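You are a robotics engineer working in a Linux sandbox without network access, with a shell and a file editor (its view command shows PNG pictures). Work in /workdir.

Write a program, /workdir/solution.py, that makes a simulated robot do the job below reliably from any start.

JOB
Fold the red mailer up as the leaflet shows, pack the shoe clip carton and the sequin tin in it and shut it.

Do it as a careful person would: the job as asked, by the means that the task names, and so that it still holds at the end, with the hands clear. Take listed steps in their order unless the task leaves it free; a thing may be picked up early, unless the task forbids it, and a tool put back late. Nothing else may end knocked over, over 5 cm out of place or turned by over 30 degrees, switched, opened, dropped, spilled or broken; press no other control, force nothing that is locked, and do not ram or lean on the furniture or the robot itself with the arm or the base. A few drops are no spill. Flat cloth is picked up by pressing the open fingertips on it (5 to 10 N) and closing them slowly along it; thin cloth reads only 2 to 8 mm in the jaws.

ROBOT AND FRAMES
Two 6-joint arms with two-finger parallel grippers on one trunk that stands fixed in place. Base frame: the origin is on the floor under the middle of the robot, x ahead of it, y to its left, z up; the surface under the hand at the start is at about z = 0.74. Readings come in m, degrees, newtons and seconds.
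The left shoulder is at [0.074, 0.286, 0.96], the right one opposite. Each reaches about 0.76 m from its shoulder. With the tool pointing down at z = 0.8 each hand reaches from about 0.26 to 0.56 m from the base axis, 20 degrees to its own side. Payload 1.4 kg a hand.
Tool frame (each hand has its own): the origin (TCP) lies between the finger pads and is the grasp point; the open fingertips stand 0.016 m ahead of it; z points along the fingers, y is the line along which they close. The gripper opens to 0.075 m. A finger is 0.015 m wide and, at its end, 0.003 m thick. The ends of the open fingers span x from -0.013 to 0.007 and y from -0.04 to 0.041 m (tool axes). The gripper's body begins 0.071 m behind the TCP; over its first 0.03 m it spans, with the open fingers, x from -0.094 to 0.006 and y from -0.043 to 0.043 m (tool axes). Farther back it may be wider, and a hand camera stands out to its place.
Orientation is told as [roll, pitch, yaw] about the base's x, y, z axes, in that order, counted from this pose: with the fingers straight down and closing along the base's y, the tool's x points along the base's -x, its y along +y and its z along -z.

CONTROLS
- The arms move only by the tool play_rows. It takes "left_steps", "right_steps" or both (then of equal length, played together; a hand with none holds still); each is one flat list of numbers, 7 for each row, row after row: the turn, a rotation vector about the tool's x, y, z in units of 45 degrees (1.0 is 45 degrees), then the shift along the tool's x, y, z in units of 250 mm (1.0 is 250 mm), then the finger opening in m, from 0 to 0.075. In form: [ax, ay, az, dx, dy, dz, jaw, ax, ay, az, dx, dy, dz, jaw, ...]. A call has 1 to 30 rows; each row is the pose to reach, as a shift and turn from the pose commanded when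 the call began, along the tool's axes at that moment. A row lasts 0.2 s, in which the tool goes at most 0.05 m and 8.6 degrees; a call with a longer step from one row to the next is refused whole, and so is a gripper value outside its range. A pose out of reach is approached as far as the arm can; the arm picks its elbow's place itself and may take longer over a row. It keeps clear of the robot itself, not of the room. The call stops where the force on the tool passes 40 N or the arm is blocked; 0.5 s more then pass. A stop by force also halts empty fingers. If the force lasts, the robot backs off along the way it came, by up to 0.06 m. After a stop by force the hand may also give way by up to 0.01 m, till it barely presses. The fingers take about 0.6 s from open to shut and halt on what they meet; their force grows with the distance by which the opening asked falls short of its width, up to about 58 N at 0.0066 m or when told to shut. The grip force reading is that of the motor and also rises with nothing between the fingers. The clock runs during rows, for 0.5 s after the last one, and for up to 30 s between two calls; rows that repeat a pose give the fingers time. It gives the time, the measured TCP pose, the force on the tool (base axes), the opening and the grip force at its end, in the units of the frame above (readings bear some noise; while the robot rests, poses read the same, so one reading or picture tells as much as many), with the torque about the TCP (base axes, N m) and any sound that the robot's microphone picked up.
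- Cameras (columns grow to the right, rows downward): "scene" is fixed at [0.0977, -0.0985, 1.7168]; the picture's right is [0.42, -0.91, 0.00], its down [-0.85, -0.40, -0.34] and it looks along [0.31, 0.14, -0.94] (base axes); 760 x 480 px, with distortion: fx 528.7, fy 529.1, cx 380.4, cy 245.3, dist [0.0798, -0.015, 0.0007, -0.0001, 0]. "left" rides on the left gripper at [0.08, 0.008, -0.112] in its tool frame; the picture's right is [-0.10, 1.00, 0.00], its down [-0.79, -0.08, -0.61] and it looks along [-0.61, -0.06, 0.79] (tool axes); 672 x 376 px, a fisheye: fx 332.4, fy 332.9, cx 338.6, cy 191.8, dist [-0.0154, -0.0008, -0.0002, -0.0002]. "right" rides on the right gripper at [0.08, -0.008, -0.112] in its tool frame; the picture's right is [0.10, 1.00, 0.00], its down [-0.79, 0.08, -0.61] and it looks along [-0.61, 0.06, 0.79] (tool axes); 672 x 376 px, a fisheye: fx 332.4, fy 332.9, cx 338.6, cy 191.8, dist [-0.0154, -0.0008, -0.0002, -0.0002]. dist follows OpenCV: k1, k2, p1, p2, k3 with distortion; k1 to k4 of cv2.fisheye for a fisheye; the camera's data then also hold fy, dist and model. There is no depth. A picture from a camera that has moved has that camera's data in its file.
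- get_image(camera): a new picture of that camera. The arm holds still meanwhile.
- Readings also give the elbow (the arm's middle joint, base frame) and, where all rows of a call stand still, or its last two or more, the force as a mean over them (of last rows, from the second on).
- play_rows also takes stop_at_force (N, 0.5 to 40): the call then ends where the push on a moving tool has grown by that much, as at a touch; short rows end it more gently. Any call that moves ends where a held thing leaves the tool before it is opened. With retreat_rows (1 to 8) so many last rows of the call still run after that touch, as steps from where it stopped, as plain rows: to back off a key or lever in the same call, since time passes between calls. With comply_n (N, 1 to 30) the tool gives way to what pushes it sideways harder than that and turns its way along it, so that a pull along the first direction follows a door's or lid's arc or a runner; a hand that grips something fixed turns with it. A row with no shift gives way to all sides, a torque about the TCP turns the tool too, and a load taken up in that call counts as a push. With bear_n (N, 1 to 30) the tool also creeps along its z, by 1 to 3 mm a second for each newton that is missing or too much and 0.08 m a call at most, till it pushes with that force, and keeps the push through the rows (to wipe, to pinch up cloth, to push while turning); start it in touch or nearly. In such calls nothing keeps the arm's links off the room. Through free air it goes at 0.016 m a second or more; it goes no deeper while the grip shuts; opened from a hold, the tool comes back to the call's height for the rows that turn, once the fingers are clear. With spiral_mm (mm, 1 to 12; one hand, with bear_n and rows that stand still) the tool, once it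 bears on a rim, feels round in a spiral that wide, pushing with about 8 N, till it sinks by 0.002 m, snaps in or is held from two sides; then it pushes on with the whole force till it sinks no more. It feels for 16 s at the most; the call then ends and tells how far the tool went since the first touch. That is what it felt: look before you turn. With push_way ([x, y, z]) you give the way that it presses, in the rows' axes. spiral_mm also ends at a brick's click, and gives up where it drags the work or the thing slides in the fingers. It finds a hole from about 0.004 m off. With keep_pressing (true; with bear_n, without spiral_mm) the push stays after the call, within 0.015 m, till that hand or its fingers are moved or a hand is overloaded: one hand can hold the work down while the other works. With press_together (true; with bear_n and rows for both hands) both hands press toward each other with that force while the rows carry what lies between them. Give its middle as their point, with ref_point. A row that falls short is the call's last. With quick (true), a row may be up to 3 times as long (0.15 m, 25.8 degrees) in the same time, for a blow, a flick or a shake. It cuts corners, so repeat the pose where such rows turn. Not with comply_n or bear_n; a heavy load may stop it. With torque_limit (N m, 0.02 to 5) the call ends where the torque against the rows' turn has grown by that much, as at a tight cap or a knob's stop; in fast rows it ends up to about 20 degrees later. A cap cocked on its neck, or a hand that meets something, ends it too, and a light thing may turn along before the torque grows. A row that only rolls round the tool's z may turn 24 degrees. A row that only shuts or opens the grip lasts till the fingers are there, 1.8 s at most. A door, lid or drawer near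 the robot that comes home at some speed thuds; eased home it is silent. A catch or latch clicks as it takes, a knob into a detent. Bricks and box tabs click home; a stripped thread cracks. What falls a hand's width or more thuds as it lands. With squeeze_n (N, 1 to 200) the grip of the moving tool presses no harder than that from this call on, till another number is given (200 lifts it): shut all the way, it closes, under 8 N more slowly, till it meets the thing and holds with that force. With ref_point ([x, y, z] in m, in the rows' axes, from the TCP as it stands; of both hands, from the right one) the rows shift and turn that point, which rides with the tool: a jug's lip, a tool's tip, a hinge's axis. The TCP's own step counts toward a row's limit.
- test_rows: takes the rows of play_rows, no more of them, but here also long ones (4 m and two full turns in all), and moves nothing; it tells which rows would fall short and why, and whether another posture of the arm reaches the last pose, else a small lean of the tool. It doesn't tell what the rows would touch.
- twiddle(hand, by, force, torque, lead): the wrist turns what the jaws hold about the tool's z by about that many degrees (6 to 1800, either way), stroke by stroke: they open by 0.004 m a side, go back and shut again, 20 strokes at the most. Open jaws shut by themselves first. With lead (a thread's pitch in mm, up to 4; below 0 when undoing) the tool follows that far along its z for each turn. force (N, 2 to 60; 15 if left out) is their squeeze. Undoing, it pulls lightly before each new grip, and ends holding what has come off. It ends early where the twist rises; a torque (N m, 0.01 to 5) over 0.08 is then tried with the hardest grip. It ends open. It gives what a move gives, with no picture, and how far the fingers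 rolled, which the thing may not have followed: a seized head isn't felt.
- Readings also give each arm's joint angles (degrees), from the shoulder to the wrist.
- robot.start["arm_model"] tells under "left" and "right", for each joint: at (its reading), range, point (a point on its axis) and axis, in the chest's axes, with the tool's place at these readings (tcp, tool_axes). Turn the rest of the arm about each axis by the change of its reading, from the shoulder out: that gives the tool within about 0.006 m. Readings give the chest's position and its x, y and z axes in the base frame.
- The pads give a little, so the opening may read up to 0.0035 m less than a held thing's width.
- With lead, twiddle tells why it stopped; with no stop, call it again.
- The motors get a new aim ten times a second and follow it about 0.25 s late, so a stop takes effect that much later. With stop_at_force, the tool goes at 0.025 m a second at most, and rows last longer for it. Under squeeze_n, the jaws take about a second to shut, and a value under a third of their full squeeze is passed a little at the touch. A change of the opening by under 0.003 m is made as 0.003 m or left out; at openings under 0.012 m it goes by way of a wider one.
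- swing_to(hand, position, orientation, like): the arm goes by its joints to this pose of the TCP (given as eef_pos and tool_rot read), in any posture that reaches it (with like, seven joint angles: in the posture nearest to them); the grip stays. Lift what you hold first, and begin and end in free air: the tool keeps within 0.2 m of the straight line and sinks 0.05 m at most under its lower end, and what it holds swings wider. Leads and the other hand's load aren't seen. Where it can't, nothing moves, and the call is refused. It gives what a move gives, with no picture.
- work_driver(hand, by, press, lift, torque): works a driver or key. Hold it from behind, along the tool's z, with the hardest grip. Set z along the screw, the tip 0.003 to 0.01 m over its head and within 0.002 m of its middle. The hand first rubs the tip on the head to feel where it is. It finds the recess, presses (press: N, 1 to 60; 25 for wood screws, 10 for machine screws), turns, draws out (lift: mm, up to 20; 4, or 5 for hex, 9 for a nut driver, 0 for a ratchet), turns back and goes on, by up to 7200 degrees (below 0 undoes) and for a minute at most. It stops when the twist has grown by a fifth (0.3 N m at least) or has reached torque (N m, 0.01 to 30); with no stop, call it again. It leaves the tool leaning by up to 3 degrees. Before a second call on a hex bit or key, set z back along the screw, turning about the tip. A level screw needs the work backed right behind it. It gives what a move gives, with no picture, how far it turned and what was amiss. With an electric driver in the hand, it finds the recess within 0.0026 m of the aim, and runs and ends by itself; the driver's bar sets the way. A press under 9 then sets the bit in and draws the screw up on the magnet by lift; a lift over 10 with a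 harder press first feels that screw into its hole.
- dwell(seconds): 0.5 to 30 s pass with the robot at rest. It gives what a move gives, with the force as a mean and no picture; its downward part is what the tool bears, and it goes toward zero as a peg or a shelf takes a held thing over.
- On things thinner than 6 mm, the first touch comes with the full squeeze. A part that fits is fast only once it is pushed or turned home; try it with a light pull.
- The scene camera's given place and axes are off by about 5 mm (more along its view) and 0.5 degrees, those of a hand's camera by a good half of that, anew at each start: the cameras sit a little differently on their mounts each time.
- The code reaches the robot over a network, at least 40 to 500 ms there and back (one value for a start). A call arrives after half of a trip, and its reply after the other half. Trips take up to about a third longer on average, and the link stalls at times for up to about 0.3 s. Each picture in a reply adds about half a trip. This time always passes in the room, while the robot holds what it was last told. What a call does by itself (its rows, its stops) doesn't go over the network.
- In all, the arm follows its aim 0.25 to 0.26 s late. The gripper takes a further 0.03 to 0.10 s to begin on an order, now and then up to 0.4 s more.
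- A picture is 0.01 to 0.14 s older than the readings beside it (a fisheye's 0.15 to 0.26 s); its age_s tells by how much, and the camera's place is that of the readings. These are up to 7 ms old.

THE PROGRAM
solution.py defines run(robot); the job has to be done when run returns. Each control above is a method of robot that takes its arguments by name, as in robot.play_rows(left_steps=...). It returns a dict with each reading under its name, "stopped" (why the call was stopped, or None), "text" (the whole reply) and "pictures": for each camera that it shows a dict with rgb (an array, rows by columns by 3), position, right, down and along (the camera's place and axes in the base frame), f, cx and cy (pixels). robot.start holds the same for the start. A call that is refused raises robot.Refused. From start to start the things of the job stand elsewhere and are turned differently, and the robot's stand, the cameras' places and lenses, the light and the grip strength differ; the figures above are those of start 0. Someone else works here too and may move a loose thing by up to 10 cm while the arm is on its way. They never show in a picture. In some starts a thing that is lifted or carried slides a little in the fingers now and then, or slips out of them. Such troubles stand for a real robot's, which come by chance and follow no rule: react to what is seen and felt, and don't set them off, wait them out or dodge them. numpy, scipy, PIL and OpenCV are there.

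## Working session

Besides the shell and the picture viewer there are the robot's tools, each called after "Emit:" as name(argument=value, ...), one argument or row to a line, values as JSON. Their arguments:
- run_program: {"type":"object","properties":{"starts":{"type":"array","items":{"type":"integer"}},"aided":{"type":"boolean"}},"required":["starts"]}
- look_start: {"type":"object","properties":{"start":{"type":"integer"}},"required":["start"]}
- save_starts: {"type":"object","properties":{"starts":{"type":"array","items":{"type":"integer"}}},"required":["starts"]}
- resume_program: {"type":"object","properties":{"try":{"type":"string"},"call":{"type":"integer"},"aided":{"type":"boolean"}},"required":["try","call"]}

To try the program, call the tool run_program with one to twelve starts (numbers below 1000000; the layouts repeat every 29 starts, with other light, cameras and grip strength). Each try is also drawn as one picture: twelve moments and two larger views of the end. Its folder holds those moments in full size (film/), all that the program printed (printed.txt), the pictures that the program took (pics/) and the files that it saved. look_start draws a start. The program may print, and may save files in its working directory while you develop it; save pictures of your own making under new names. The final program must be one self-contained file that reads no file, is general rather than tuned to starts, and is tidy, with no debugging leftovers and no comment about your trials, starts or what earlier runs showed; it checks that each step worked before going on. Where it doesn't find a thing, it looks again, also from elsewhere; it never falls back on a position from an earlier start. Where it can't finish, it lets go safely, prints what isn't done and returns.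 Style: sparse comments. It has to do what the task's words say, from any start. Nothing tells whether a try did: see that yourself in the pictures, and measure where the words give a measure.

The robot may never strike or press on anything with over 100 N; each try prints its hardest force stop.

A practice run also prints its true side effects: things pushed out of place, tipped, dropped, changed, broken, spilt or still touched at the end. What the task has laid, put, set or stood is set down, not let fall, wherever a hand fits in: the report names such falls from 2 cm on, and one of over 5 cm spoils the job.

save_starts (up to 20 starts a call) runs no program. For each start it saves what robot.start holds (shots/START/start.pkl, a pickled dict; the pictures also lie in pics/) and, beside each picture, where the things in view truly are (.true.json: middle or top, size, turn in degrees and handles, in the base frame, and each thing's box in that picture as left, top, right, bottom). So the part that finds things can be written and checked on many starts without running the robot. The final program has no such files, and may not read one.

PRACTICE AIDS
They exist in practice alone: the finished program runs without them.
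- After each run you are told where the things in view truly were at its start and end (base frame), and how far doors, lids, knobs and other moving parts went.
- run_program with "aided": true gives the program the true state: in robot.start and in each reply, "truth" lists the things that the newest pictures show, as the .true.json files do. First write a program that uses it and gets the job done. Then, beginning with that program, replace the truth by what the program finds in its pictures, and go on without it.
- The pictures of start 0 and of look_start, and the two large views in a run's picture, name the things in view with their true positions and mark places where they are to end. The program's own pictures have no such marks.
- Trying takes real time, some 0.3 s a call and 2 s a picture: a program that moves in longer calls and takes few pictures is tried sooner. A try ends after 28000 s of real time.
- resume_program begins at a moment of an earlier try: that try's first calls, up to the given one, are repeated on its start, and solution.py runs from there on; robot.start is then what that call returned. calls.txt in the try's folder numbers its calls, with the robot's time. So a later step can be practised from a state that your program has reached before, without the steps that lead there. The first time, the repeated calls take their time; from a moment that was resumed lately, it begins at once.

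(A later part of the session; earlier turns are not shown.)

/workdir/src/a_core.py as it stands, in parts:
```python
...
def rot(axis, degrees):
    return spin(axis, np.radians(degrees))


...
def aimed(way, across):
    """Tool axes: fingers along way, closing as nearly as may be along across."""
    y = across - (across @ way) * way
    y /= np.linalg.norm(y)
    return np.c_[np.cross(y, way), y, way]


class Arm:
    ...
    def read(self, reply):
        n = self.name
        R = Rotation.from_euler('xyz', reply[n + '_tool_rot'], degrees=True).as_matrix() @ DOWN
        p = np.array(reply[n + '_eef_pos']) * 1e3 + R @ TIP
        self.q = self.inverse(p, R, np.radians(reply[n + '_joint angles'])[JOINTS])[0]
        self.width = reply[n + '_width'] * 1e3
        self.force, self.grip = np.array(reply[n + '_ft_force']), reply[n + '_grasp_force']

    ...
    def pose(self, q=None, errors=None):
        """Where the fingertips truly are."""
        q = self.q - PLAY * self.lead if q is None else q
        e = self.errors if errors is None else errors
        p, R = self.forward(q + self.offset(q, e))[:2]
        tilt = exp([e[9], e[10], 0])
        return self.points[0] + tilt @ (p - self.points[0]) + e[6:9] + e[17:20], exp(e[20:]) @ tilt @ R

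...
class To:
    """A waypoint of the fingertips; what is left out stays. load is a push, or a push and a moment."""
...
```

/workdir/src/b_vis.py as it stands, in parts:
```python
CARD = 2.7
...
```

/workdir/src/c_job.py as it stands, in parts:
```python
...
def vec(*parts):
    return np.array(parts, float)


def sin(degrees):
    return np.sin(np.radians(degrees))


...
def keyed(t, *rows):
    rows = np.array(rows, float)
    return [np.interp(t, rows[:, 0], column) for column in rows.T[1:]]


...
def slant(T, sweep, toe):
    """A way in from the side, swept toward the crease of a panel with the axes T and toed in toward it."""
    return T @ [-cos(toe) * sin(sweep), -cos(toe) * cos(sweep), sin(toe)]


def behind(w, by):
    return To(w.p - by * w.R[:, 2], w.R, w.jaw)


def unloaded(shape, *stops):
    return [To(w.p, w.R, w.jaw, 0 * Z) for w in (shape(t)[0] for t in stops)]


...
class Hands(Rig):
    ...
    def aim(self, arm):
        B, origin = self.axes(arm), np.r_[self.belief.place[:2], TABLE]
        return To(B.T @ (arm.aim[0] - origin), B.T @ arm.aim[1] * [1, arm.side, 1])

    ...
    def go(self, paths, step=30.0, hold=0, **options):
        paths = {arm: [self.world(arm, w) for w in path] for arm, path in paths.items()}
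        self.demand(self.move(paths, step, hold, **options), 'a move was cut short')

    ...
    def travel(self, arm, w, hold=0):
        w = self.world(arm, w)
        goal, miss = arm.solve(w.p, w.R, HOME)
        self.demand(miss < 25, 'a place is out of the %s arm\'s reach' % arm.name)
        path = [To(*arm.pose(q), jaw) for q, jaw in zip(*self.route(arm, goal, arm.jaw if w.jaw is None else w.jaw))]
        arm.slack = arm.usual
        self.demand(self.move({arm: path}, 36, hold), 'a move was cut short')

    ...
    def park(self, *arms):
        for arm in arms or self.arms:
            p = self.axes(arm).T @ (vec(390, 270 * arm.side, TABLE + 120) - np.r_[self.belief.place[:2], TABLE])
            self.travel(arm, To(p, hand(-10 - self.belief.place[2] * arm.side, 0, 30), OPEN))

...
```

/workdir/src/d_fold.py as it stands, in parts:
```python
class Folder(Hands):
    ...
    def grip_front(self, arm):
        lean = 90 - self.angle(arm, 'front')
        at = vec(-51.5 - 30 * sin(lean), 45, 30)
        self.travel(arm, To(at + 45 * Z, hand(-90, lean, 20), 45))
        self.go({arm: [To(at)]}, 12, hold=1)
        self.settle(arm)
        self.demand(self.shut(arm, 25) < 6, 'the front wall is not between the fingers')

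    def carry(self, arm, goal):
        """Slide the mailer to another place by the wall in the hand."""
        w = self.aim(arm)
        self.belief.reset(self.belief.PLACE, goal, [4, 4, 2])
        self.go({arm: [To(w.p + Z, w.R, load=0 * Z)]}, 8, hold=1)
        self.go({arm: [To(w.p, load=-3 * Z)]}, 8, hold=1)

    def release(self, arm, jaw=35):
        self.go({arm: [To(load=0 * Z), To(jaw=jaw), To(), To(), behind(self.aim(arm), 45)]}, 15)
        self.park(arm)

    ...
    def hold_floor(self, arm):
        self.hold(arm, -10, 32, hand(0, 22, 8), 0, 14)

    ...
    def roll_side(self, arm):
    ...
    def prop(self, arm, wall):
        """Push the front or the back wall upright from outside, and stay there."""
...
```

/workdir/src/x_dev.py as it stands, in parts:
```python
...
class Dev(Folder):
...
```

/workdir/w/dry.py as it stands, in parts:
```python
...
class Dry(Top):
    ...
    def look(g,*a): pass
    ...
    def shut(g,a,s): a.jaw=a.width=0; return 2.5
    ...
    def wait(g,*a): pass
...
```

```bash
cd /workdir && ls runs | tail -5; ls runs/058_start9 runs/058_start9/pics | head -60; cat runs/058_start9/printed.txt | tail -50; cat w/dry.py; cat w/d14.py
```

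```text
055_start27
055_start9
056_start9
057_start9
058_start9
runs/058_start9:
calls.txt
film
film.png
pics
printed.txt
shots.pkl
solution.py
state_160.pkl
state_161.pkl
state_162.pkl
state_163.pkl
state_164.pkl
state_165.pkl
state_166.pkl
state_167.pkl
state_168.pkl
state_169.pkl
state_170.pkl
state_171.pkl
state_173.pkl
state_174.pkl
state_175.pkl
state_176.pkl
state_177.pkl
state_178.pkl
state_179.pkl
state_180.pkl
state_181.pkl
state_182.pkl
state_183.pkl
state_184.pkl
state_185.pkl
state_186.pkl
state_187.pkl
state_188.pkl
state_189.pkl
state_190.pkl
state_191.pkl
state_192.pkl
state_193.pkl
state_194.pkl
state_195.pkl
state_196.pkl
state_197.pkl
state_198.pkl
state_199.pkl
state_200.pkl
state_201.pkl
state_202.pkl
state_203.pkl
state_204.pkl
state_205.pkl
state_206.pkl
state_207.pkl
state_208.pkl
state_209.pkl
state_210.pkl
state_211.pkl
state_212.pkl
#173 look [207 217][217 238] off[ 1.2 -7.1  0.1] |  
#174 travel r[-28 175 49]e[0 0 -1] |  
#175 prise r[-28 175 33]e[-1 0 0] |  
#176 look [210 219] off[ 3.3 -6.2 -0.1] |  
#177 prise r[-28 175 10]e[-1 -1 0] |  
#178 settle r[-28 175 10]e[-1 0 -1] |  
#179 settle r[-28 175 10]e[0 2 -1] |  
#180 settle r[-28 175 10]e[0 1 1] |  
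#181 prise r[-28 175 3]e[-5 2 -3] |  
#182 prise r[-28 173 3]e[-2 3 -2] w72.2 |  
#183 prise r[-28 173 9]e[-2 3 -1] w71.0 | rt6 ri6 
#184 prise r[-28 172 13]e[-2 4 -1] w65.1 | rt9 ri10 
#185 prise r[-28 171 16]e[-3 6 -2] w59.2 | rt7 ri18 
#186 prise r[-28 170 18]e[-3 4 -1] w58.6 | ri26 
#187 prise r[-28 168 21]e[-3 3 -1] w58.3 | rfe104 ri34 
#188 wait | rt2 ri39 
#189 let_go r[-36 154 51]e[2 -1 1] | rfe78 rt0 ri17 box[429 21 -2 0] 
#191 look [205 224] off[ 0.7 -8.   0.2] |  
#194 look [160 180] off[ 1.  -7.4  0.1] |  
#195 travel r[-17 213 48]e[0 -1 -1] |  
#196 raise_side r[-18 213 31]e[4 -1 3] |  
#197 settle r[-18 213 31]e[-1 -1 -3] |  
#198 settle r[-18 213 31]e[-2 -1 -1] |  
#199 settle r[-18 213 31]e[-1 -1 1] |  
#200 raise_side r[-18 183 27]e[-2 0 0] |  
#201 sweep r[-18 171 66]e[1 1 0] | ro14 rt6 ri25 
#202 sweep r[-18 142 98]e[-2 -3 1] | ro36 rt9 ri31 
#203 sweep r[-18 102 117]e[-1 0 0] | fr82 rfe82 ro59 
#204 sweep r[-18 66 120]e[-1 0 -1] | rfe87 rbe84 ro80 ri29 
#205 raise_side r[-18 196 90]e[1 0 -2] | rfe78 rbe78 ro37 rt1 ri19 
#206 look [147 160] off[ 3.7 -7.1  0.3] |  
#207 travel r[-14 197 39]e[0 0 -2] |  
#208 sweep r[-13 152 69]e[0 -2 1] | fr80 rfe80 ro57 
#209 sweep r[-12 124 77]e[-2 -2 0] | rfe85 rbe81 ro72 rt4 ri22 
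#210 sweep r[-12 94 78]e[-1 1 -2] | rfe89 rbe88 ro88 ri24 
#211 sweep r[-12 78 74]e[0 1 -1] | rfe101 rbe95 ro92 rt13 ri36 
#212 sweep r[-13 73 68]e[0 0 0] | rfe107 rbe98 rt24 ri43 
#213 sweep r[-15 69 60]e[0 -2 -3] | rfe99 rbe95 rt42 ri54 
#214 let_up l[-13 31 33]e[7 -2 2] |  
#215 travel l[-50 255 120]e[-1 0 -1] | rfe96 
#216 sweep r[-17 70 52]e[-1 -2 -6] | rfe90 rbe92 ro90 rt53 ri64 
#217 sweep r[-18 72 42]e[-1 -4 0] | rt58 ri72 box[429 24 -2 0] 
#218 sweep r[-18 76 32]e[-1 -8 4] | rbe89 ro88 rt62 ri87 box[429 28 -2 0] 
#219 sweep r[-18 82 25]e[0 -11 9] | rt58 ri103 box[430 30 -2 0] 
#220 shut r[-18 82 25]e[1 -10 8] w13.0 | ro90 rt54 ri116 
#221 wait |  
12.7
#222 look [229 270] off[ 2.9 -7.9  0.7] |  
#223 run r[-19 91 25]e[3 -10 4] | rt48 ri102 box[430 24 -1 0] 
#224 look [238 301] off[ 3.4 -7.7  0.8] |  
exec(open('w/des.py').read().replace('def aimed','def aimed_'))
for f in('src/c_job.py','src/d_fold.py','src/x_dev.py'): exec(open(f).read())
Top=Dev.__mro__[1]
class Dry(Top):
    def __init__(g,place,lim=8,err=(5,22),**A):
        g.arms=g.L,g.R=g.left,g.right=L,R; g.belief=Belief(g.arms); g.belief.place[:]=place; g.belief.angles[:]=ang(**A); g.lim=lim; g.c={}; g.heard=''; g.clutter={}
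        for a in g.arms:
            a.errors=np.zeros(23); a.errors[[3,6]]=err; w=To(vec(390,270*a.side,860),stance(-10*a.side,30,90*a.side)); a.aim=w.p,w.R; a.q=a.inverse(w.p,w.R,Q0)[0]; a.lead=np.zeros(6); a.jaw=a.width=75; a.load=np.zeros(6); g.c[a]=caps(a,a.q,75)
    def look(g,*a): pass
    def learn(g,*a): pass
    def shut(g,a,s): a.jaw=a.width=0; return 2.5
    def route(g,a,goal,jaw):
        t=time.time(); r=super().route(a,goal,jaw); f=sys._getframe(2)
        if f.f_code.co_name=='hold': f=f.f_back
        m=g.room(a,r[0],r[1]); print('  route %s:%d %s n%d t%.1f room %.0f..%.0f..%.0f'%(f.f_code.co_name,f.f_lineno,a.name[0],len(m),time.time()-t,m[0],m.min(),m[-1])) if time.time()-t>.8 or m.min()<5 else 0; return r
    def wait(g,*a): pass
    def settle(g,*a,**k): pass
    def demand(g,c,t):
        if not c and 'finger' not in t: print('DEMAND',t)
    def sweep(g,arm,shape,stops,*a,**k):
        for t in stops[1:]:
            w,T,A=shape(t); g.expect(arm,A); g.check({arm:[(*g.full(arm,w),)]},'  sweep%d'%t,True)
    def full(g,a,w): w=g.world(a,w); return w.p,w.R,w.jaw,w.load
    def move(g,paths,step=30,hold=0,**k):
        f=sys._getframe(1)
        while f.f_code.co_name in('go','hold'): f=f.f_back
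        if f.f_code.co_name=='travel':
            for a,p in paths.items():
                a.aim=p[-1].p,p[-1].R; a.q=a.solve(*a.aim,HOME)[0]; a.jaw=a.width=p[-1].jaw; g.c[a]=caps(a,a.q,a.jaw)
            return True
        g.check(g.sample(paths,15),'%s:%d'%(f.f_code.co_name,f.f_lineno)); return True
    def check(g,rows,tag,contact=False):
        W={a:{} for a in rows}; n=len(next(iter(rows.values())))
        def worst(a,k,v,lim,extra=''):
            if v<lim and v<W[a].get(k,(1e9,))[0]: W[a][k]=(v,'%s%.0f%s'%(k,v,extra)+('@%s'%ii(g.aim(a).p) if n>1 else ''))
        for i in range(n):
            for a in rows:
                p,Rt,a.jaw,a.load=rows[a][i]; a.aim=p,Rt; a.width=a.jaw; q,m=a.solve(p,Rt,a.q)
                if m>1 and contact: q,m=a.solve(p,Rt,Q0)
                a.q=q; q2=q+a.torques(q,a.load)/STIFFNESS
                mar=np.degrees(np.minimum(np.minimum(q,q2)-a.limits[:,0],a.limits[:,1]-np.maximum(q,q2)))
                worst(a,'MISS',-m,-1); worst(a,'J',mar.min(),14,'(%d)'%(mar.argmin()+1)); worst(a,'body',body(a,q),12); worst(a,'defl',-np.degrees(np.abs(q2-q)).max(),-15)
                wr=a.forward(q)[3]; worst(a,'ext',np.linalg.norm(wr[2]-wr[1])+np.linalg.norm(wr[3]-wr[2])-np.linalg.norm(wr[3]-wr[1]),50)
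                g.c[a]=caps(a,q,a.jaw)
            for a in rows:
                p,Rt=a.aim; c=cloud(p,Rt,a.jaw,a.side); gp=gap(g.c[a],g.c[g.other(a)]); worst(a,'gap',gp[0],25,gp[1])
                near_=(p-c)@Rt[:,2]<=22
                for k,v in touch(c[~near_],g.belief.place,g.belief.angles).items(): worst(a,ab(k) if k not in('base','table','lid') else k,v,g.lim)
                if not contact:
                    for k,v in touch(c[near_],g.belief.place,g.belief.angles).items():
                        if k not in('base','table'): worst(a,'tip-'+ab(k),v,3)
        for a in rows:
            if W[a]: print(tag,a.name[0],' '.join(v[1] for v in W[a].values()))
def why(g,a,w,n=4):
    w=g.world(a,w); q,m=a.solve(w.p,w.R,HOME); c=cloud(w.p,w.R,w.jaw,a.side)
    print('miss%.0f q%s room%.0f body%.0f'%(m,ii(np.degrees(q)),g.room(a,[q],[w.jaw])[0],body(a,q)),{ab(k) if k not in('base','table') else k:v for k,v in near(c,g.belief.place,g.belief.angles,25).items()},'gap%.0f%s'%gap(caps(a,q,w.jaw),g.c[g.other(a)]))
exec(open('w/dry.py').read())
g=Dry((400,20,0),fr=80,ba=66,lfe=85,rfe=78,rbe=78,lbe=75,ro=35,rt=10,ri=10)
g.roll_side(g.R)
for w in 'back','front': g.go({g.L:g.prop(g.L,w)})
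```

View /workdir/w/leaf0.png

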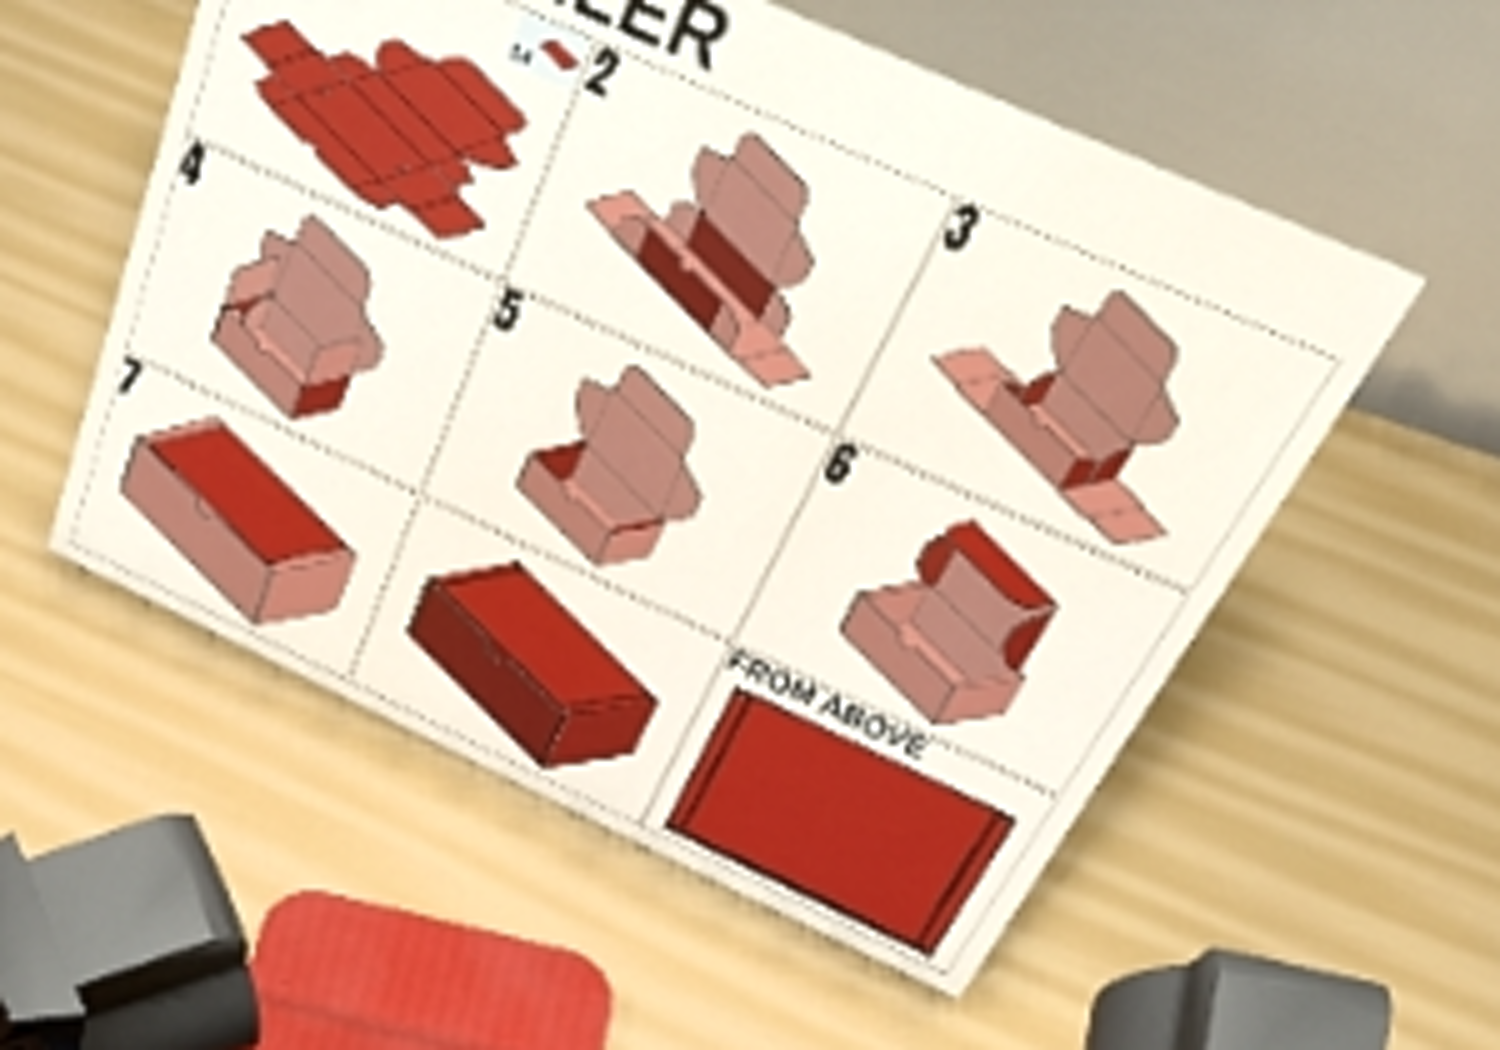

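```bash
cd /workdir && sed -n 1,110p src/b_vis.py; ls runs/058_start9/pics | tail -8; cat w/mont.py
```

```text
CARD = 2.7


class Panel:
    """One flat part of the blank: u runs toward the lid, v to the left."""

    def __init__(self, name, parent, pivot, outward, outline, cuts):
        self.name, self.parent = name, parent
        self.pivot = np.array([*pivot, 0.0])
        self.axis = np.cross([*outward, 0.0], Z)
        self.outline = np.array([[*p, 0.0] for p in outline])
        ends = np.roll(self.outline, -1, 0)
        along = ends - self.outline
        self.normals = np.cross(along, Z) / np.linalg.norm(along, axis=1)[:, None]
        self.normals *= np.sign(((self.outline - self.outline.mean(0)) * self.normals).sum(1))[:, None]
        points, normals, cut = [], [], []
        for a, d, n, kind in zip(self.outline, along, self.normals, cuts):
            count = int(np.linalg.norm(d) / 4) if kind != '-' else 0
            points += [a + d * (i + 0.5) / count for i in range(count)]
            normals += [n] * count
            cut += [kind == 'c'] * count
        self.rim, self.rim_normals = np.reshape(points, (-1, 3)), np.reshape(normals, (-1, 3))
        self.cut = np.array(cut, bool)


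def make_panels():
    def both(half):
        return half + [(u, -v) for u, v in half[::-1]]

    panels = [
        Panel('base', None, (0, 0), (1, 0), both([(-51.5, 88.2), (51.5, 88.2)]), 'ffff'),
        Panel('front', 'base', (-51.5, 0), (-1, 0), both([(-110, 11), (-110, 85), (-51.5, 85)]), 'cfffc-'),
        Panel('back', 'base', (51.5, 0), (1, 0), both([(51.5, 85), (110.2, 85)]), 'ffff'),
        Panel('lid', 'back', (110.2, 0), (1, 0), both([(110.2, 77.2), (210, 77.2)]), 'fff-'),
        Panel('tuck', 'lid', (210, 0), (1, 0), both([(210, 72.4), (245, 72.1), (257, 65.3), (263, 52)]), 'ccccccc-')]
    for s, side in (1, 'left '), (-1, 'right '):
        def add(name, parent, v, outline, cuts):
            parent = parent if parent in ('base', 'front', 'back', 'lid') else side + parent
            panels.append(Panel(side + name, parent, (0, s * v), (0, s), [(u, s * w) for u, w in outline], cuts))

        ear = [(54.5, 85), (55.8, 132.2), (92, 132.2), (106.7, 108), (108.2, 85)]
        add('front ear', 'front', 85, [(-u, v) for u, v in ear], 'cccc-')
        add('back ear', 'back', 85, ear, 'cccc-')
        add('outer', 'base', 88.2, [(-52.4, 88.2), (-52.4, 147.3), (52.4, 147.3), (52.4, 88.2)], 'cfc-')
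        add('top', 'outer', 147.3, [(-48, 147.3), (-48, 154.1), (48, 154.1), (48, 147.3)], 'cfc-')
        add('inner', 'top', 154.1, [(-47.8, 154.1), (-45.8, 211.4), (-11, 211.4), (11, 211.4), (45.8, 211.4),
                                    (47.8, 154.1)], 'cc-cc-')
        add('wing', 'lid', 77.2, [(113, 77.2), (114, 82), (124, 101), (138, 116.8), (160, 126.5), (186, 126.5),
                                  (203, 77.2)], '-ccccc-')
    return {panel.name: panel for panel in panels}


PANELS = make_panels()
CREASES = list(PANELS)[1:]


def unfold(place, angles):
    """The pose (R, t) of every panel, for the base's place (x, y, yaw) and the creases' angles."""
    poses = {'base': (rot(Z, place[2]), np.array([place[0], place[1], TABLE + CARD / 2]))}
    for name, angle in zip(CREASES, angles):
        panel = PANELS[name]
        R, t = poses[panel.parent]
        turned = R @ rot(panel.axis, angle)
        poses[name] = turned, t + (R - turned) @ panel.pivot
    return poses


def hand_hulls(p, R, jaw, side):
    """Convex parts of a hand, as corner points."""
    def block(xs, ys, zs):
        return [(x, y, z) for x in xs for y in ys for z in zs]

    parts = [block((-94, 6), (-43, 43), (-75, -96)), block((-73, -15), (-29, 29), (-96, -200)),
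             block((64, 98), (8 * side - 16, 8 * side + 16), (-122, -156)) + block((0,), (-10, 10), (-125, -145))]
    for s in (-1, 1):
        y = s * jaw / 2
        parts.append(block((-5, 6), (y, y + 3 * s), (0,)) + block((-50, 6), (y, y + 11 * s), (-40,))
                     + block((-80, 6), (y, y + 22 * s), (-65, -75)))
    return [p + np.array(part) @ R.T for part in parts]


class View:
    APEX = np.array([[6.0, -39.6, -0.2], [6.0, 39.6, -0.2]])

    def __init__(self, picture, arm=None):
        self.data, self.arm, self.rgb = picture, arm, picture['rgb']
        if arm:
            self.q, self.width = arm.q - PLAY * arm.lead, arm.width
        self.given = np.array(picture['position']) * 1e3, Rotation.from_matrix(
            np.array([picture['right'], picture['down'], picture['along']]).T).as_matrix()
        image = self.rgb.astype(np.float32) + 6
        self.redness = np.clip(3 * (0.72 - image[..., 1] / image[..., 0]), 0, 1)
        self.light = np.log(image[..., 0])

    def camera(self, errors):
        if self.arm:
            return self.arm.camera(*self.arm.pose(self.q, errors), errors)
        return self.given[0] + errors[:3], exp(errors[3:]) @ self.given[1]

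    def lens(self, q):
        d = self.data
        k = d['dist']
        if d['model'] == 'fisheye':
            r = np.hypot(q[..., 0], q[..., 1]) + 1e-12
            t = np.arctan2(r, q[..., 2])
            t2 = t * t
            s = t * (1 + t2 * (k[0] + t2 * (k[1] + t2 * (k[2] + t2 * k[3])))) / r
            x, y = q[..., 0] * s, q[..., 1] * s
244_right.json
244_right.png
256_right.json
256_right.png
274_scene.json
274_scene.png
276_scene.json
276_scene.png
import sys,cv2,glob,numpy as np
# mont.py run idx...  : crops of film frames
run=glob.glob('runs/%s_*'%sys.argv[1])[0]; fs=sorted(glob.glob(run+'/film/*'))
ims=[cv2.imread(fs[int(i)]) for i in sys.argv[2:]]; print([f.split('/')[-1] for f in fs],ims[0].shape)
h=min(i.shape[0] for i in ims); ims=[cv2.resize(i,(i.shape[1]*h//i.shape[0],h)) for i in ims]
if len(ims)%2 and len(ims)>1: ims.append(ims[0]*0)
im=np.vstack([np.hstack(ims[i:i+2]) for i in range(0,len(ims),2)]); cv2.imwrite('w/m0.png',im)
```

```bash
cd /workdir && python -c "
import cv2,numpy as np
a=cv2.imread('runs/058_start9/pics/274_scene.png');b=cv2.imread('runs/058_start9/pics/256_right.png')
a=cv2.resize(a[100:330,160:480],None,fx=3,fy=3,interpolation=cv2.INTER_CUBIC)
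b=cv2.resize(b,(960,537),interpolation=cv2.INTER_CUBIC)
cv2.imwrite('w/m0.png',np.vstack([a,b]))"
```

```text
(no output)
```

View /workdir/w/m0.png

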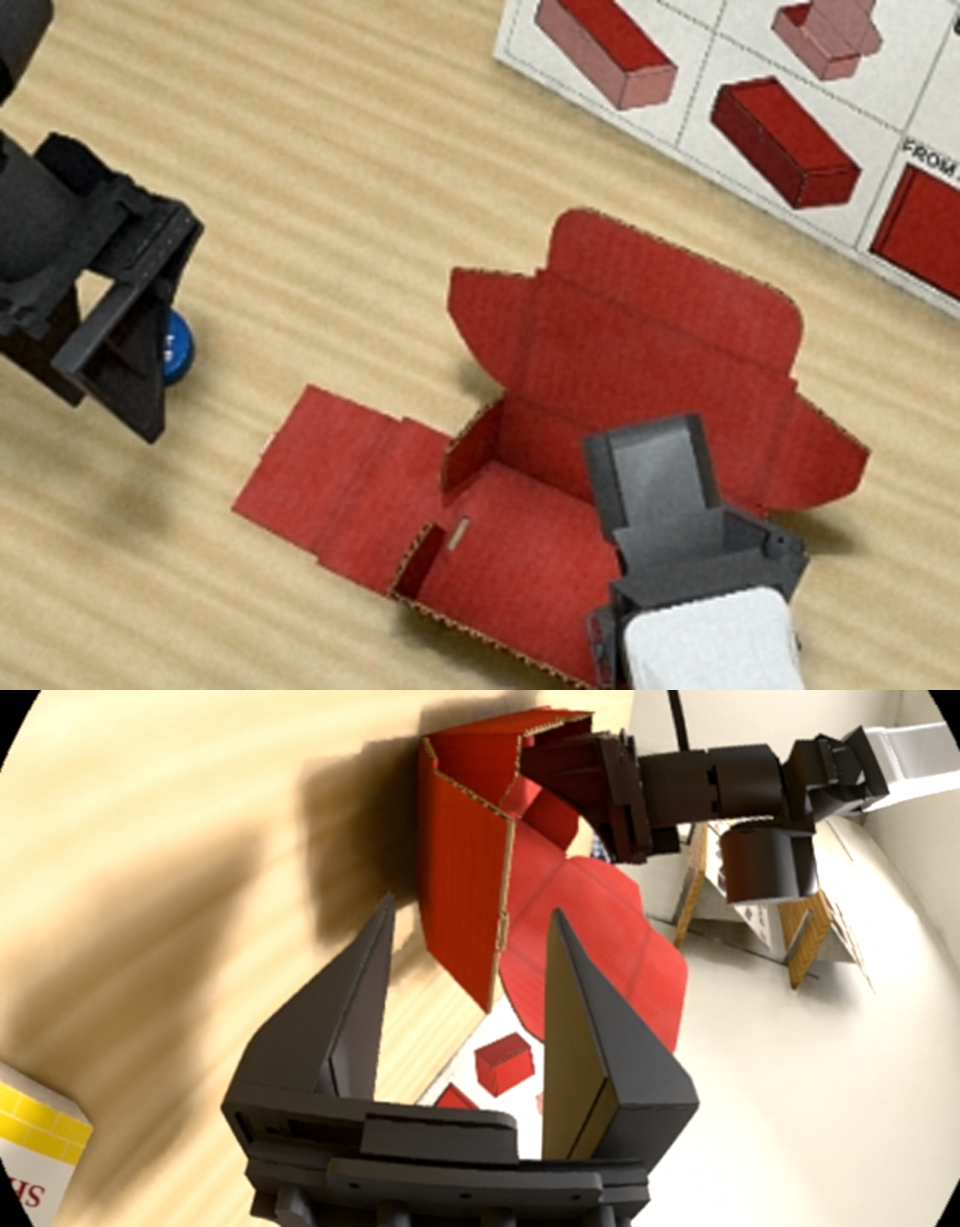

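```bash
cd /workdir && cat > w/e38.py <<'EOF'
def shove(t):
    r, v, sweep, toe, moment, skew = keyed(
        t, (52, 100, 58, 27, 0, 0, 0), (66, 100, 55, 25, 2, 0, 0), (90, 85, 50, 25, 10, 130, 5),
        (120, 56, 45, 25, 26, 265, 18))
    T = rot(Y, -t)
    way = slant(T, sweep, toe)
    R = aimed(way, np.cross(way, T[:, 2]))
    tip = vec(51.5, v, CARD / 2) + T @ [r, 0, -CARD / 2] - 6 * R[:, 0]
    return To(tip, R, 0, moment / r * T @ [-sin(skew), 0, 1]), T, {'back': t}
def job(g):
    L,R=g.arms
    print(g.shut(R,9)); g.carry(R,(392,10,13)); g.look(L)
    w,=unloaded(shove,56); g.travel(L,behind(w,70)); g.go({L:[w]},16); g.sweep(L,shove,[56,80,93,96])
    print(g.shut(R,40)); g.look(None); print(g.shut(R,9))
    g.go({L:unloaded(shove,85,70,56)},14); g.go({L:[behind(g.aim(L),80)]}); g.park(L)
    g.carry(R,(425,10,0)); g.look(L)
    away=g.prop(L,'front'); print(g.shut(R,40)); g.look(None); print(g.shut(R,9)); g.go({L:away},14)
    g.park(L); g.go({R:[To(jaw=40),To(),To()]}); g.look(None)
def run(robot):
    g=Dev(robot); L,R=g.arms; g.quiet=False
    R.aim=R.pose(); g.go({R:[To(load=0*Z)]}); job(g)
EOF
cat > w/d19.py <<'EOF'
exec(open('w/dry.py').read()); exec(open('w/e38.py').read())
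g=Dry((430,24,0),fr=80,ba=66,lfe=85,rfe=78,rbe=78,lbe=75,ro=35,rt=10,ri=10)
g.roll_side(g.R); print('---'); job(g)
EOF
python w/d19.py | grep -v tip- ; cat mk; ./mk w/e38.py 058 224
```

```text
  sweep220 r rfe5 ro4 rt4
  sweep240 r rfe0 ro1 rt3
  sweep260 r rfe0 ro1 rt3 ri4
---
2.5
  sweep80 l lid3 lw3
  sweep93 l lid5 lw5
  sweep96 l lid6 lw6
2.5
2.5
2.5
2.5
job:18 r fr7@[-18 82 25] lid0@[-18 82 25] rw0@[-18 82 25]
cat src/a_core.py src/b_vis.py src/c_job.py src/d_fold.py src/x_dev.py $1 > solution.py
[ -n "$2" ] && echo "STATE='$(base64 -w0 runs/$2_*/state_$3.pkl)'" >> solution.py
python -m py_compile solution.py
```

Emit:
resume_program(
  try="runs/058_start9",
  call=224,
  aided=true,
)

```text
start 9: the program ran to its end; ended at 572 s after 36 calls; force stops 0; side effects: mailer right inner is still touched; picture: runs/059_start9/film.png
truly, at the start (base frame, m): red mailer middle [0.381, 0.036, 0.741], turned -85.0 degrees; shoe clip carton middle [0.395, -0.337, 0.748], turned -159.0 degrees; red mailer inside top [0.385, 0.037, 0.743], turned -85.0 degrees; sequin tin middle [0.462, 0.338, 0.748], turned -87.0 degrees; red mailer right front ear middle [0.311, -0.078, 0.741], turned to -0.0 degrees (shut 90.0, open 0.0); red mailer right outer wall middle [0.391, -0.081, 0.741], turned to -0.0 degrees (shut 90.0, open 0.0); red mailer right wall top middle [0.394, -0.114, 0.741], turned to -0.0 degrees (shut 90.0, open 0.0); red mailer front wall middle [0.301, 0.029, 0.741], turned to 0.0 degrees (shut 90.0, open 0.0); red mailer right inner wall middle [0.397, -0.146, 0.741], turned to -0.0 degrees (shut 90.0, open 0.0); red mailer right back ear middle [0.47, -0.064, 0.741], turned to 0.0 degrees (shut 90.0, open 0.0); red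 mailer left front ear middle [0.293, 0.137, 0.741], turned to -0.0 degrees (shut 90.0, open 0.0); red mailer left outer wall middle [0.371, 0.154, 0.741], turned to -0.0 degrees (shut 90.0, open 0.0); red mailer left wall top middle [0.368, 0.187, 0.741], turned to -0.0 degrees (shut 90.0, open 0.0); red mailer left inner wall middle [0.365, 0.219, 0.741], turned to -0.0 degrees (shut 90.0, open 0.0); red mailer back wall middle [0.462, 0.043, 0.741], turned to -0.0 degrees (shut 90.0, open 0.0); red mailer left back ear middle [0.451, 0.15, 0.741], turned to 0.0 degrees (shut 90.0, open 0.0)
truly, at the end (base frame, m): red mailer middle [0.448, 0.006, 0.741], turned -101.0 degrees; shoe clip carton middle [0.395, -0.337, 0.748], turned -159.0 degrees; red mailer inside top [0.452, 0.006, 0.743], turned -101.0 degrees; sequin tin middle [0.462, 0.338, 0.748], turned -87.0 degrees; red mailer right front ear middle [0.399, -0.071, 0.773], turned to 89.0 degrees (shut 90.0, open 0.0); red mailer right inner wall middle [0.435, -0.062, 0.782], turned to 105.4 degrees (shut 90.0, open 0.0); red mailer right outer wall middle [0.432, -0.081, 0.771], turned to 88.3 degrees (shut 90.0, open 0.0); red mailer right wall top middle [0.432, -0.08, 0.803], turned to 41.5 degrees (shut 90.0, open 0.0); red mailer right back ear middle [0.474, -0.085, 0.776], turned to 88.6 degrees (shut 90.0, open 0.0); red mailer front wall middle [0.392, 0.017, 0.77], turned to 79.6 degrees (shut 90.0, open 0.0); red mailer back wall middle [0.511, -0.005, 0.769], turned to 65.8 degrees (shut 90.0, open 0.0); red mailer right lid wing middle [0.524, -0.108, 0.841], turned to 0.9 degrees (shut 90.0, open 0.0); red mailer lid middle [0.542, -0.011, 0.841], turned to 0.4 degrees (shut 90.0, open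 0.0); red mailer left front ear middle [0.43, 0.097, 0.773], turned to 88.5 degrees (shut 90.0, open 0.0); red mailer left back ear middle [0.508, 0.088, 0.776], turned to 75.0 degrees (shut 90.0, open 0.0); red mailer left inner wall middle [0.482, 0.186, 0.742], turned to -0.1 degrees (shut 90.0, open 0.0)
truly, parts that move: red mailer right front ear turns from 90 (shut) to 0 (open) degrees: -0 at the start, -0 to 107 on the way, 89 at the end; red mailer right outer wall turns from 90 (shut) to 0 (open) degrees: -0 at the start, -0.3 to 93.3 on the way, 88.3 at the end; red mailer right wall top turns from 90 (shut) to 0 (open) degrees: -0 at the start, -0.2 to 61.5 on the way, 41.5 at the end; red mailer front wall turns from 90 (shut) to 0 (open) degrees: 0 at the start, 0 to 84.6 on the way, 79.6 at the end; red mailer right inner wall turns from 90 (shut) to 0 (open) degrees: -0 at the start, -0.4 to 123.8 on the way, 105.4 at the end; red mailer right back ear turns from 90 (shut) to 0 (open) degrees: 0 at the start, 0 to 97.5 on the way, 88.6 at the end; red mailer left front ear turns from 90 (shut) to 0 (open) degrees: -0 at the start, -0 to 88.9 on the way, 88.5 at the end; red mailer left outer wall turns from 90 (shut) to 0 (open) degrees: -0 at the start, -0 to 0.2 on the way, 0 at the end
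#225 run r[-18 74 29]e[0 -1 0] | fr79 ba66 lfe89 lbe75 rfe89 rbe89 ro88 rt48 ri102 box[430 24 -1 0] 
#226 shut r[-18 74 29]e[-1 1 -2] w20.5 | rt49 ri112 box[431 27 -1 0] 
#227 wait |  
20.5
#228 carry r[-18 74 30]e[-1 -1 -1] w20.5 |  box[388 21 11 1] 
#229 carry r[-18 74 29]e[-4 0 -3] w18.9 | ri114 box[386 20 12 0] 
#230 look [170 200] off[ 1.3 -5.6 -0.4] |  
#231 travel l[132 120 105]e[-3 0 -2] |  
#232 job l[113 57 80]e[-4 0 -3] |  
#233 sweep l[74 51 90]e[4 2 -3] | lid4 box[377 22 17 2] 
#234 sweep l[54 48 83]e[7 3 0] | lid6 box[369 22 21 4] 
#235 sweep l[50 48 80]e[5 1 -2] |  box[365 21 23 4] 
#236 shut r[-12 80 29]e[-9 4 -1] w10.2 | ro90 rt55 ri123 
#237 wait |  
10.200000000000001
#238 look [217 255] off[ 0.7 -7.8  0.2] |  box[366 20 21 5] 
#239 shut r[-6 82 29]e[-11 1 -1] w13.3 | rt52 
#240 wait |  box[364 20 22 5] 
13.899999999999999
#241 job l[113 57 80]e[3 0 -1] | lid1 rt47 ri120 box[377 18 15 3] 
#242 job l[134 129 109]e[6 1 -1] |  
#243 travel l[115 232 120]e[0 -2 -1] |  
#244 carry r[-6 82 30]e[-4 -1 -2] w15.8 |  box[437 14 -7 0] 
#245 carry r[-6 82 29]e[-5 -1 -2] w15.8 |  
#246 look [209 211] off[ 1.4 -7.1 -0.1] |  
#247 travel l[-82 96 79]e[-1 1 -1] | rt44 
#248 prop l[-73 70 49]e[-4 1 0] |  
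#249 sweep l[-59 70 52]e[1 0 0] |  box[440 13 -8 0] 
#250 sweep l[-54 70 52]e[1 1 1] |  box[443 12 -10 0] 
#251 shut r[-9 81 29]e[-1 1 -2] w8.7 | rt54 ri124 box[446 14 -11 2] 
#252 wait | rt56 
#253 wait |  
8.1
#254 look [196 243] off[  3.2 -10.   -0.4] |  
#255 shut r[-15 81 29]e[-1 1 -3] w8.1 |  
#256 wait |  
8.1
#257 job l[-81 96 79]e[1 1 -1] | rt46 ri120 box[450 12 -12 0] 
#258 travel l[-111 249 120]e[-1 0 0] |  
#259 job r[-15 81 29]e[2 -2 -5] | ro88 rt42 ri105 box[448 6 -11 0] 
#260 look [222 267] off[ 2.9 -7.5  0.7] |
```

```bash
cd /workdir && tail -c 600 runs/058_start9/calls.txt; grep -n "#16[0-9]\|#17[0-3]" runs/058_start9/printed.txt; python - <<'EOF'
s=open('w/e38.py').read()
s=s[:s.index('def job')]+'''def job(g):
    L,R=g.arms
    g.grip_front(R); g.carry(R,(392,10,13)); g.look(L)
    w,=unloaded(shove,56); g.travel(L,behind(w,70)); g.go({L:[w]},16)
    for top in 80,90,100,104:
        g.sweep(L,shove,[60,top-6,top]); g.wait(1); g.go({L:unloaded(shove,top-10,70,56)},10); g.wait(2)
    g.go({L:[behind(g.aim(L),80)]}); g.park(L)
    g.carry(R,(425,10,0)); g.release(R); g.look(R); g.hold_floor(R)
    g.go({L:g.prop(L,'front')},14); g.park(L); g.look(None)
def run(robot):
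    g=Dev(robot); L,R=g.arms; g.quiet=False
    job(g)
'''
open('w/e39.py','w').write(s)
EOF
cat > w/d19.py <<'EOF'
exec(open('w/dry.py').read()); exec(open('w/e39.py').read())
g=Dry((430,24,0),fr=80,ba=66,lfe=85,rfe=78,rbe=78,lbe=75)
job(g)
EOF
python w/d19.py | grep -v tip- ; ./mk w/e39.py 058 173
```

```text
play_rows
198 448.8 s play_rows
199 449.8 s play_rows
200 452.3 s play_rows
201 454.1 s play_rows
202 456.2 s play_rows
203 458.7 s play_rows
204 460.7 s play_rows
205 463.8 s play_rows
206 464.2 s get_image
207 468.8 s play_rows
208 471.0 s play_rows
209 472.5 s play_rows
210 473.9 s play_rows
211 475.7 s play_rows
212 477.4 s play_rows
213 479.3 s play_rows
214 480.9 s play_rows
215 486.2 s play_rows
216 487.5 s play_rows
217 489.0 s play_rows
218 491.0 s play_rows
219 492.7 s play_rows
220 495.2 s play_rows
221 496.5 s dwell
222 496.9 s get_image
223 498.8 s play_rows
224 499.1 s get_image
1:#160 travel r[-10 32 25]e[-2 2 -1] | fr84 ba70 lfe89 lbe51 rfe78 rbe78 box[430 13 1 0] 
2:#164 sweep l[23 90 30]e[-4 -11 5] | ba68 lbe98 
3:#165 sweep l[30 72 33]e[2 -2 4] | ba65 lbe116 
4:#166 sweep l[39 59 30]e[1 3 0] | lbe133 
5:#168 ear l[13 135 40]e[3 1 1] | lbe75 
6:#173 look [207 217][217 238] off[ 1.2 -7.1  0.1] |  
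  sweep74 l lid2 lw2
  sweep80 l lid3 lw3
  sweep84 l lid4 lw4
  sweep90 l lid5 lw5
  sweep94 l lid6 lw6
  sweep100 l lid7 lw7
  sweep98 l lid7 lw7
  route hold_floor:132 r n26 t0.7 room 53..-21..-21
hold_floor:132 r lid0@[-10 32 17] tu0@[-10 32 17] rw1@[-10 32 17] rfe6@[-10 32 3]
```

Emit:
resume_program(
  try="runs/058_start9",
  call=173,
  aided=true,
)

```text
start 9: the program ran to its end; ended at 512 s after 48 calls; force stops 0; side effects: mailer is still touched; picture: runs/060_start9/film.png
truly, at the start (base frame, m): red mailer middle [0.381, 0.036, 0.741], turned -85.0 degrees; shoe clip carton middle [0.395, -0.337, 0.748], turned -159.0 degrees; red mailer inside top [0.385, 0.037, 0.743], turned -85.0 degrees; sequin tin middle [0.462, 0.338, 0.748], turned -87.0 degrees; red mailer right front ear middle [0.311, -0.078, 0.741], turned to -0.0 degrees (shut 90.0, open 0.0); red mailer right outer wall middle [0.391, -0.081, 0.741], turned to -0.0 degrees (shut 90.0, open 0.0); red mailer right wall top middle [0.394, -0.114, 0.741], turned to -0.0 degrees (shut 90.0, open 0.0); red mailer front wall middle [0.301, 0.029, 0.741], turned to 0.0 degrees (shut 90.0, open 0.0); red mailer right inner wall middle [0.397, -0.146, 0.741], turned to -0.0 degrees (shut 90.0, open 0.0); red mailer right back ear middle [0.47, -0.064, 0.741], turned to 0.0 degrees (shut 90.0, open 0.0); red mailer left front ear middle [0.293, 0.137, 0.741], turned to -0.0 degrees (shut 90.0, open 0.0); red mailer left outer wall middle [0.371, 0.154, 0.741], turned to -0.0 degrees (shut 90.0, open 0.0); red mailer left wall top middle [0.368, 0.187, 0.741], turned to -0.0 degrees (shut 90.0, open 0.0); red mailer left inner wall middle [0.365, 0.219, 0.741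], turned to -0.0 degrees (shut 90.0, open 0.0); red mailer back wall middle [0.462, 0.043, 0.741], turned to -0.0 degrees (shut 90.0, open 0.0); red mailer left back ear middle [0.451, 0.15, 0.741], turned to 0.0 degrees (shut 90.0, open 0.0)
truly, at the end (base frame, m): red mailer middle [0.422, 0.018, 0.741], turned -89.0 degrees; shoe clip carton middle [0.395, -0.337, 0.748], turned -159.0 degrees; red mailer inside top [0.426, 0.018, 0.743], turned -89.0 degrees; sequin tin middle [0.462, 0.338, 0.748], turned -87.0 degrees; red mailer front wall middle [0.369, 0.017, 0.771], turned to 86.0 degrees (shut 90.0, open 0.0); red mailer right front ear middle [0.391, -0.072, 0.771], turned to 78.2 degrees (shut 90.0, open 0.0); red mailer right back ear middle [0.459, -0.072, 0.774], turned to 77.6 degrees (shut 90.0, open 0.0); red mailer back wall middle [0.48, 0.018, 0.77], turned to 77.8 degrees (shut 90.0, open 0.0); red mailer right outer wall middle [0.423, -0.1, 0.742], turned to 0.7 degrees (shut 90.0, open 0.0); red mailer right wall top middle [0.424, -0.133, 0.742], turned to -0.2 degrees (shut 90.0, open 0.0); red mailer left front ear middle [0.39, 0.103, 0.771], turned to 88.8 degrees (shut 90.0, open 0.0); red mailer lid middle [0.497, 0.018, 0.848], turned to -0.7 degrees (shut 90.0, open 0.0); red mailer left back ear middle [0.457, 0.109, 0.774], turned to 75.3 degrees (shut 90.0, open 0.0); red mailer right lid wing middle [0.498, -0.08, 0.848], turned to 1.0 degrees (shut 90.0, open 0.0); red mailer right inner wall middle [0.424, -0.165, 0.743], turned to 0.2 degrees (shut 90.0, open 0.0); red mailer left outer wall middle [0.421, 0.136, 0.742], turned to 0.6 degrees (shut 90.0, open 0.0)
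truly, parts that move: red mailer right front ear turns from 90 (shut) to 0 (open) degrees: -0 at the start, -0 to 78.3 on the way, 78.2 at the end; red mailer right outer wall turns from 90 (shut) to 0 (open) degrees: -0 at the start, -0 to 0.9 on the way, 0.7 at the end; red mailer right wall top turns from 90 (shut) to 0 (open) degrees: -0 at the start, -0.2 to -0 on the way, -0.2 at the end; red mailer front wall turns from 90 (shut) to 0 (open) degrees: 0 at the start, 0 to 92.7 on the way, 86 at the end; red mailer right inner wall turns from 90 (shut) to 0 (open) degrees: -0 at the start, -0 to 0.2 on the way, 0.2 at the end; red mailer right back ear turns from 90 (shut) to 0 (open) degrees: 0 at the start, 0 to 77.7 on the way, 77.6 at the end; red mailer left front ear turns from 90 (shut) to 0 (open) degrees: -0 at the start, -0 to 88.9 on the way, 88.8 at the end; red mailer left outer wall turns from 90 (shut) to 0 (open) degrees: -0 at the start, -0 to 0.7 on the way, 0.6 at the end
#174 travel r[-55 45 75]e[0 -1 2] | fr84 ba66 lfe89 lbe75 rfe78 rbe78 box[430 13 1 0] 
#175 grip_front r[-54 45 30]e[-1 -2 -1] |  
#176 settle r[-54 45 30]e[1 0 -1] |  
#177 settle r[-54 45 30]e[0 0 1] |  
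#178 shut r[-54 45 30]e[1 3 1] w3.1 |  
#179 wait |  
#180 wait |  box[432 12 0 0] 
#181 carry r[-54 45 31]e[0 1 0] w2.5 |  box[392 18 11 1] 
#182 carry r[-54 45 30]e[0 1 1] w2.5 |  
#183 look [152 178] off[ 0.7 -6.7 -0.2] |  
#184 travel l[132 120 105]e[-4 -1 -2] w10.5 |  
#185 job l[113 57 80]e[-4 0 -2] |  
#186 sweep l[85 53 90]e[-2 0 0] | ba78 
#187 sweep l[74 51 90]e[-2 0 1] | ba84 
#188 wait |  
#189 job l[113 57 80]e[1 1 -1] | ba80 
#190 wait |  
#191 sweep l[68 50 89]e[-4 0 0] | ba89 
#192 sweep l[59 49 86]e[-3 0 0] | fr87 ba93 
#193 wait |  
#194 job l[113 57 80]e[2 1 -1] | fr85 ba80 
#195 wait |  
#196 sweep l[53 48 82]e[-1 0 1] | fr89 ba93 box[390 19 12 4] 
#197 sweep l[46 47 76]e[5 2 -3] | fr91 box[389 19 12 6] 
#198 wait |  
#199 job l[113 57 80]e[-1 2 0] | fr85 ba80 box[389 19 13 0] 
#200 wait |  
#201 sweep l[48 47 78]e[3 1 -1] | fr90 ba93 box[389 20 13 5] 
#202 sweep l[41 46 72]e[6 0 -1] | fr93 lid-4 box[388 20 13 8] 
#203 wait |  
#204 job l[113 57 80]e[1 0 -2] | fr85 ba80 lid-1 box[388 20 13 0] 
#205 wait |  
#206 job l[134 129 109]e[6 0 -1] |  
#207 travel l[52 254 120]e[-1 -1 0] |  
#208 carry r[-53 47 31]e[-2 0 1] w2.5 | ba78 box[421 18 1 1] 
#209 carry r[-53 47 30]e[-2 1 0] w2.5 |  
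#210 release r[-57 63 72]e[0 -1 0] |  
#211 travel r[-34 280 120]e[0 -1 1] |  
#212 look [232 240] off[ 2.3 -7.8 -0.6] |  
#213 travel r[-10 32 25]e[-2 2 0] |  
#214 hold r[-10 32 3]e[-1 3 1] |  
#215 travel l[-77 96 80]e[-3 1 -2] w14.6 |  
#216 prop l[-68 70 51]e[-4 1 -1] |  
#217 sweep l[-59 70 52]e[2 0 2] | fr87 
#218 sweep l[-54 70 52]e[0 1 -1] | fr89 
#219 job l[-76 96 80]e[4 -1 2] | fr86 
#220 travel l[-32 261 120]e[1 2 1] |  
#221 look [264 274] off[ 1.8 -7.6 -0.3] |
```

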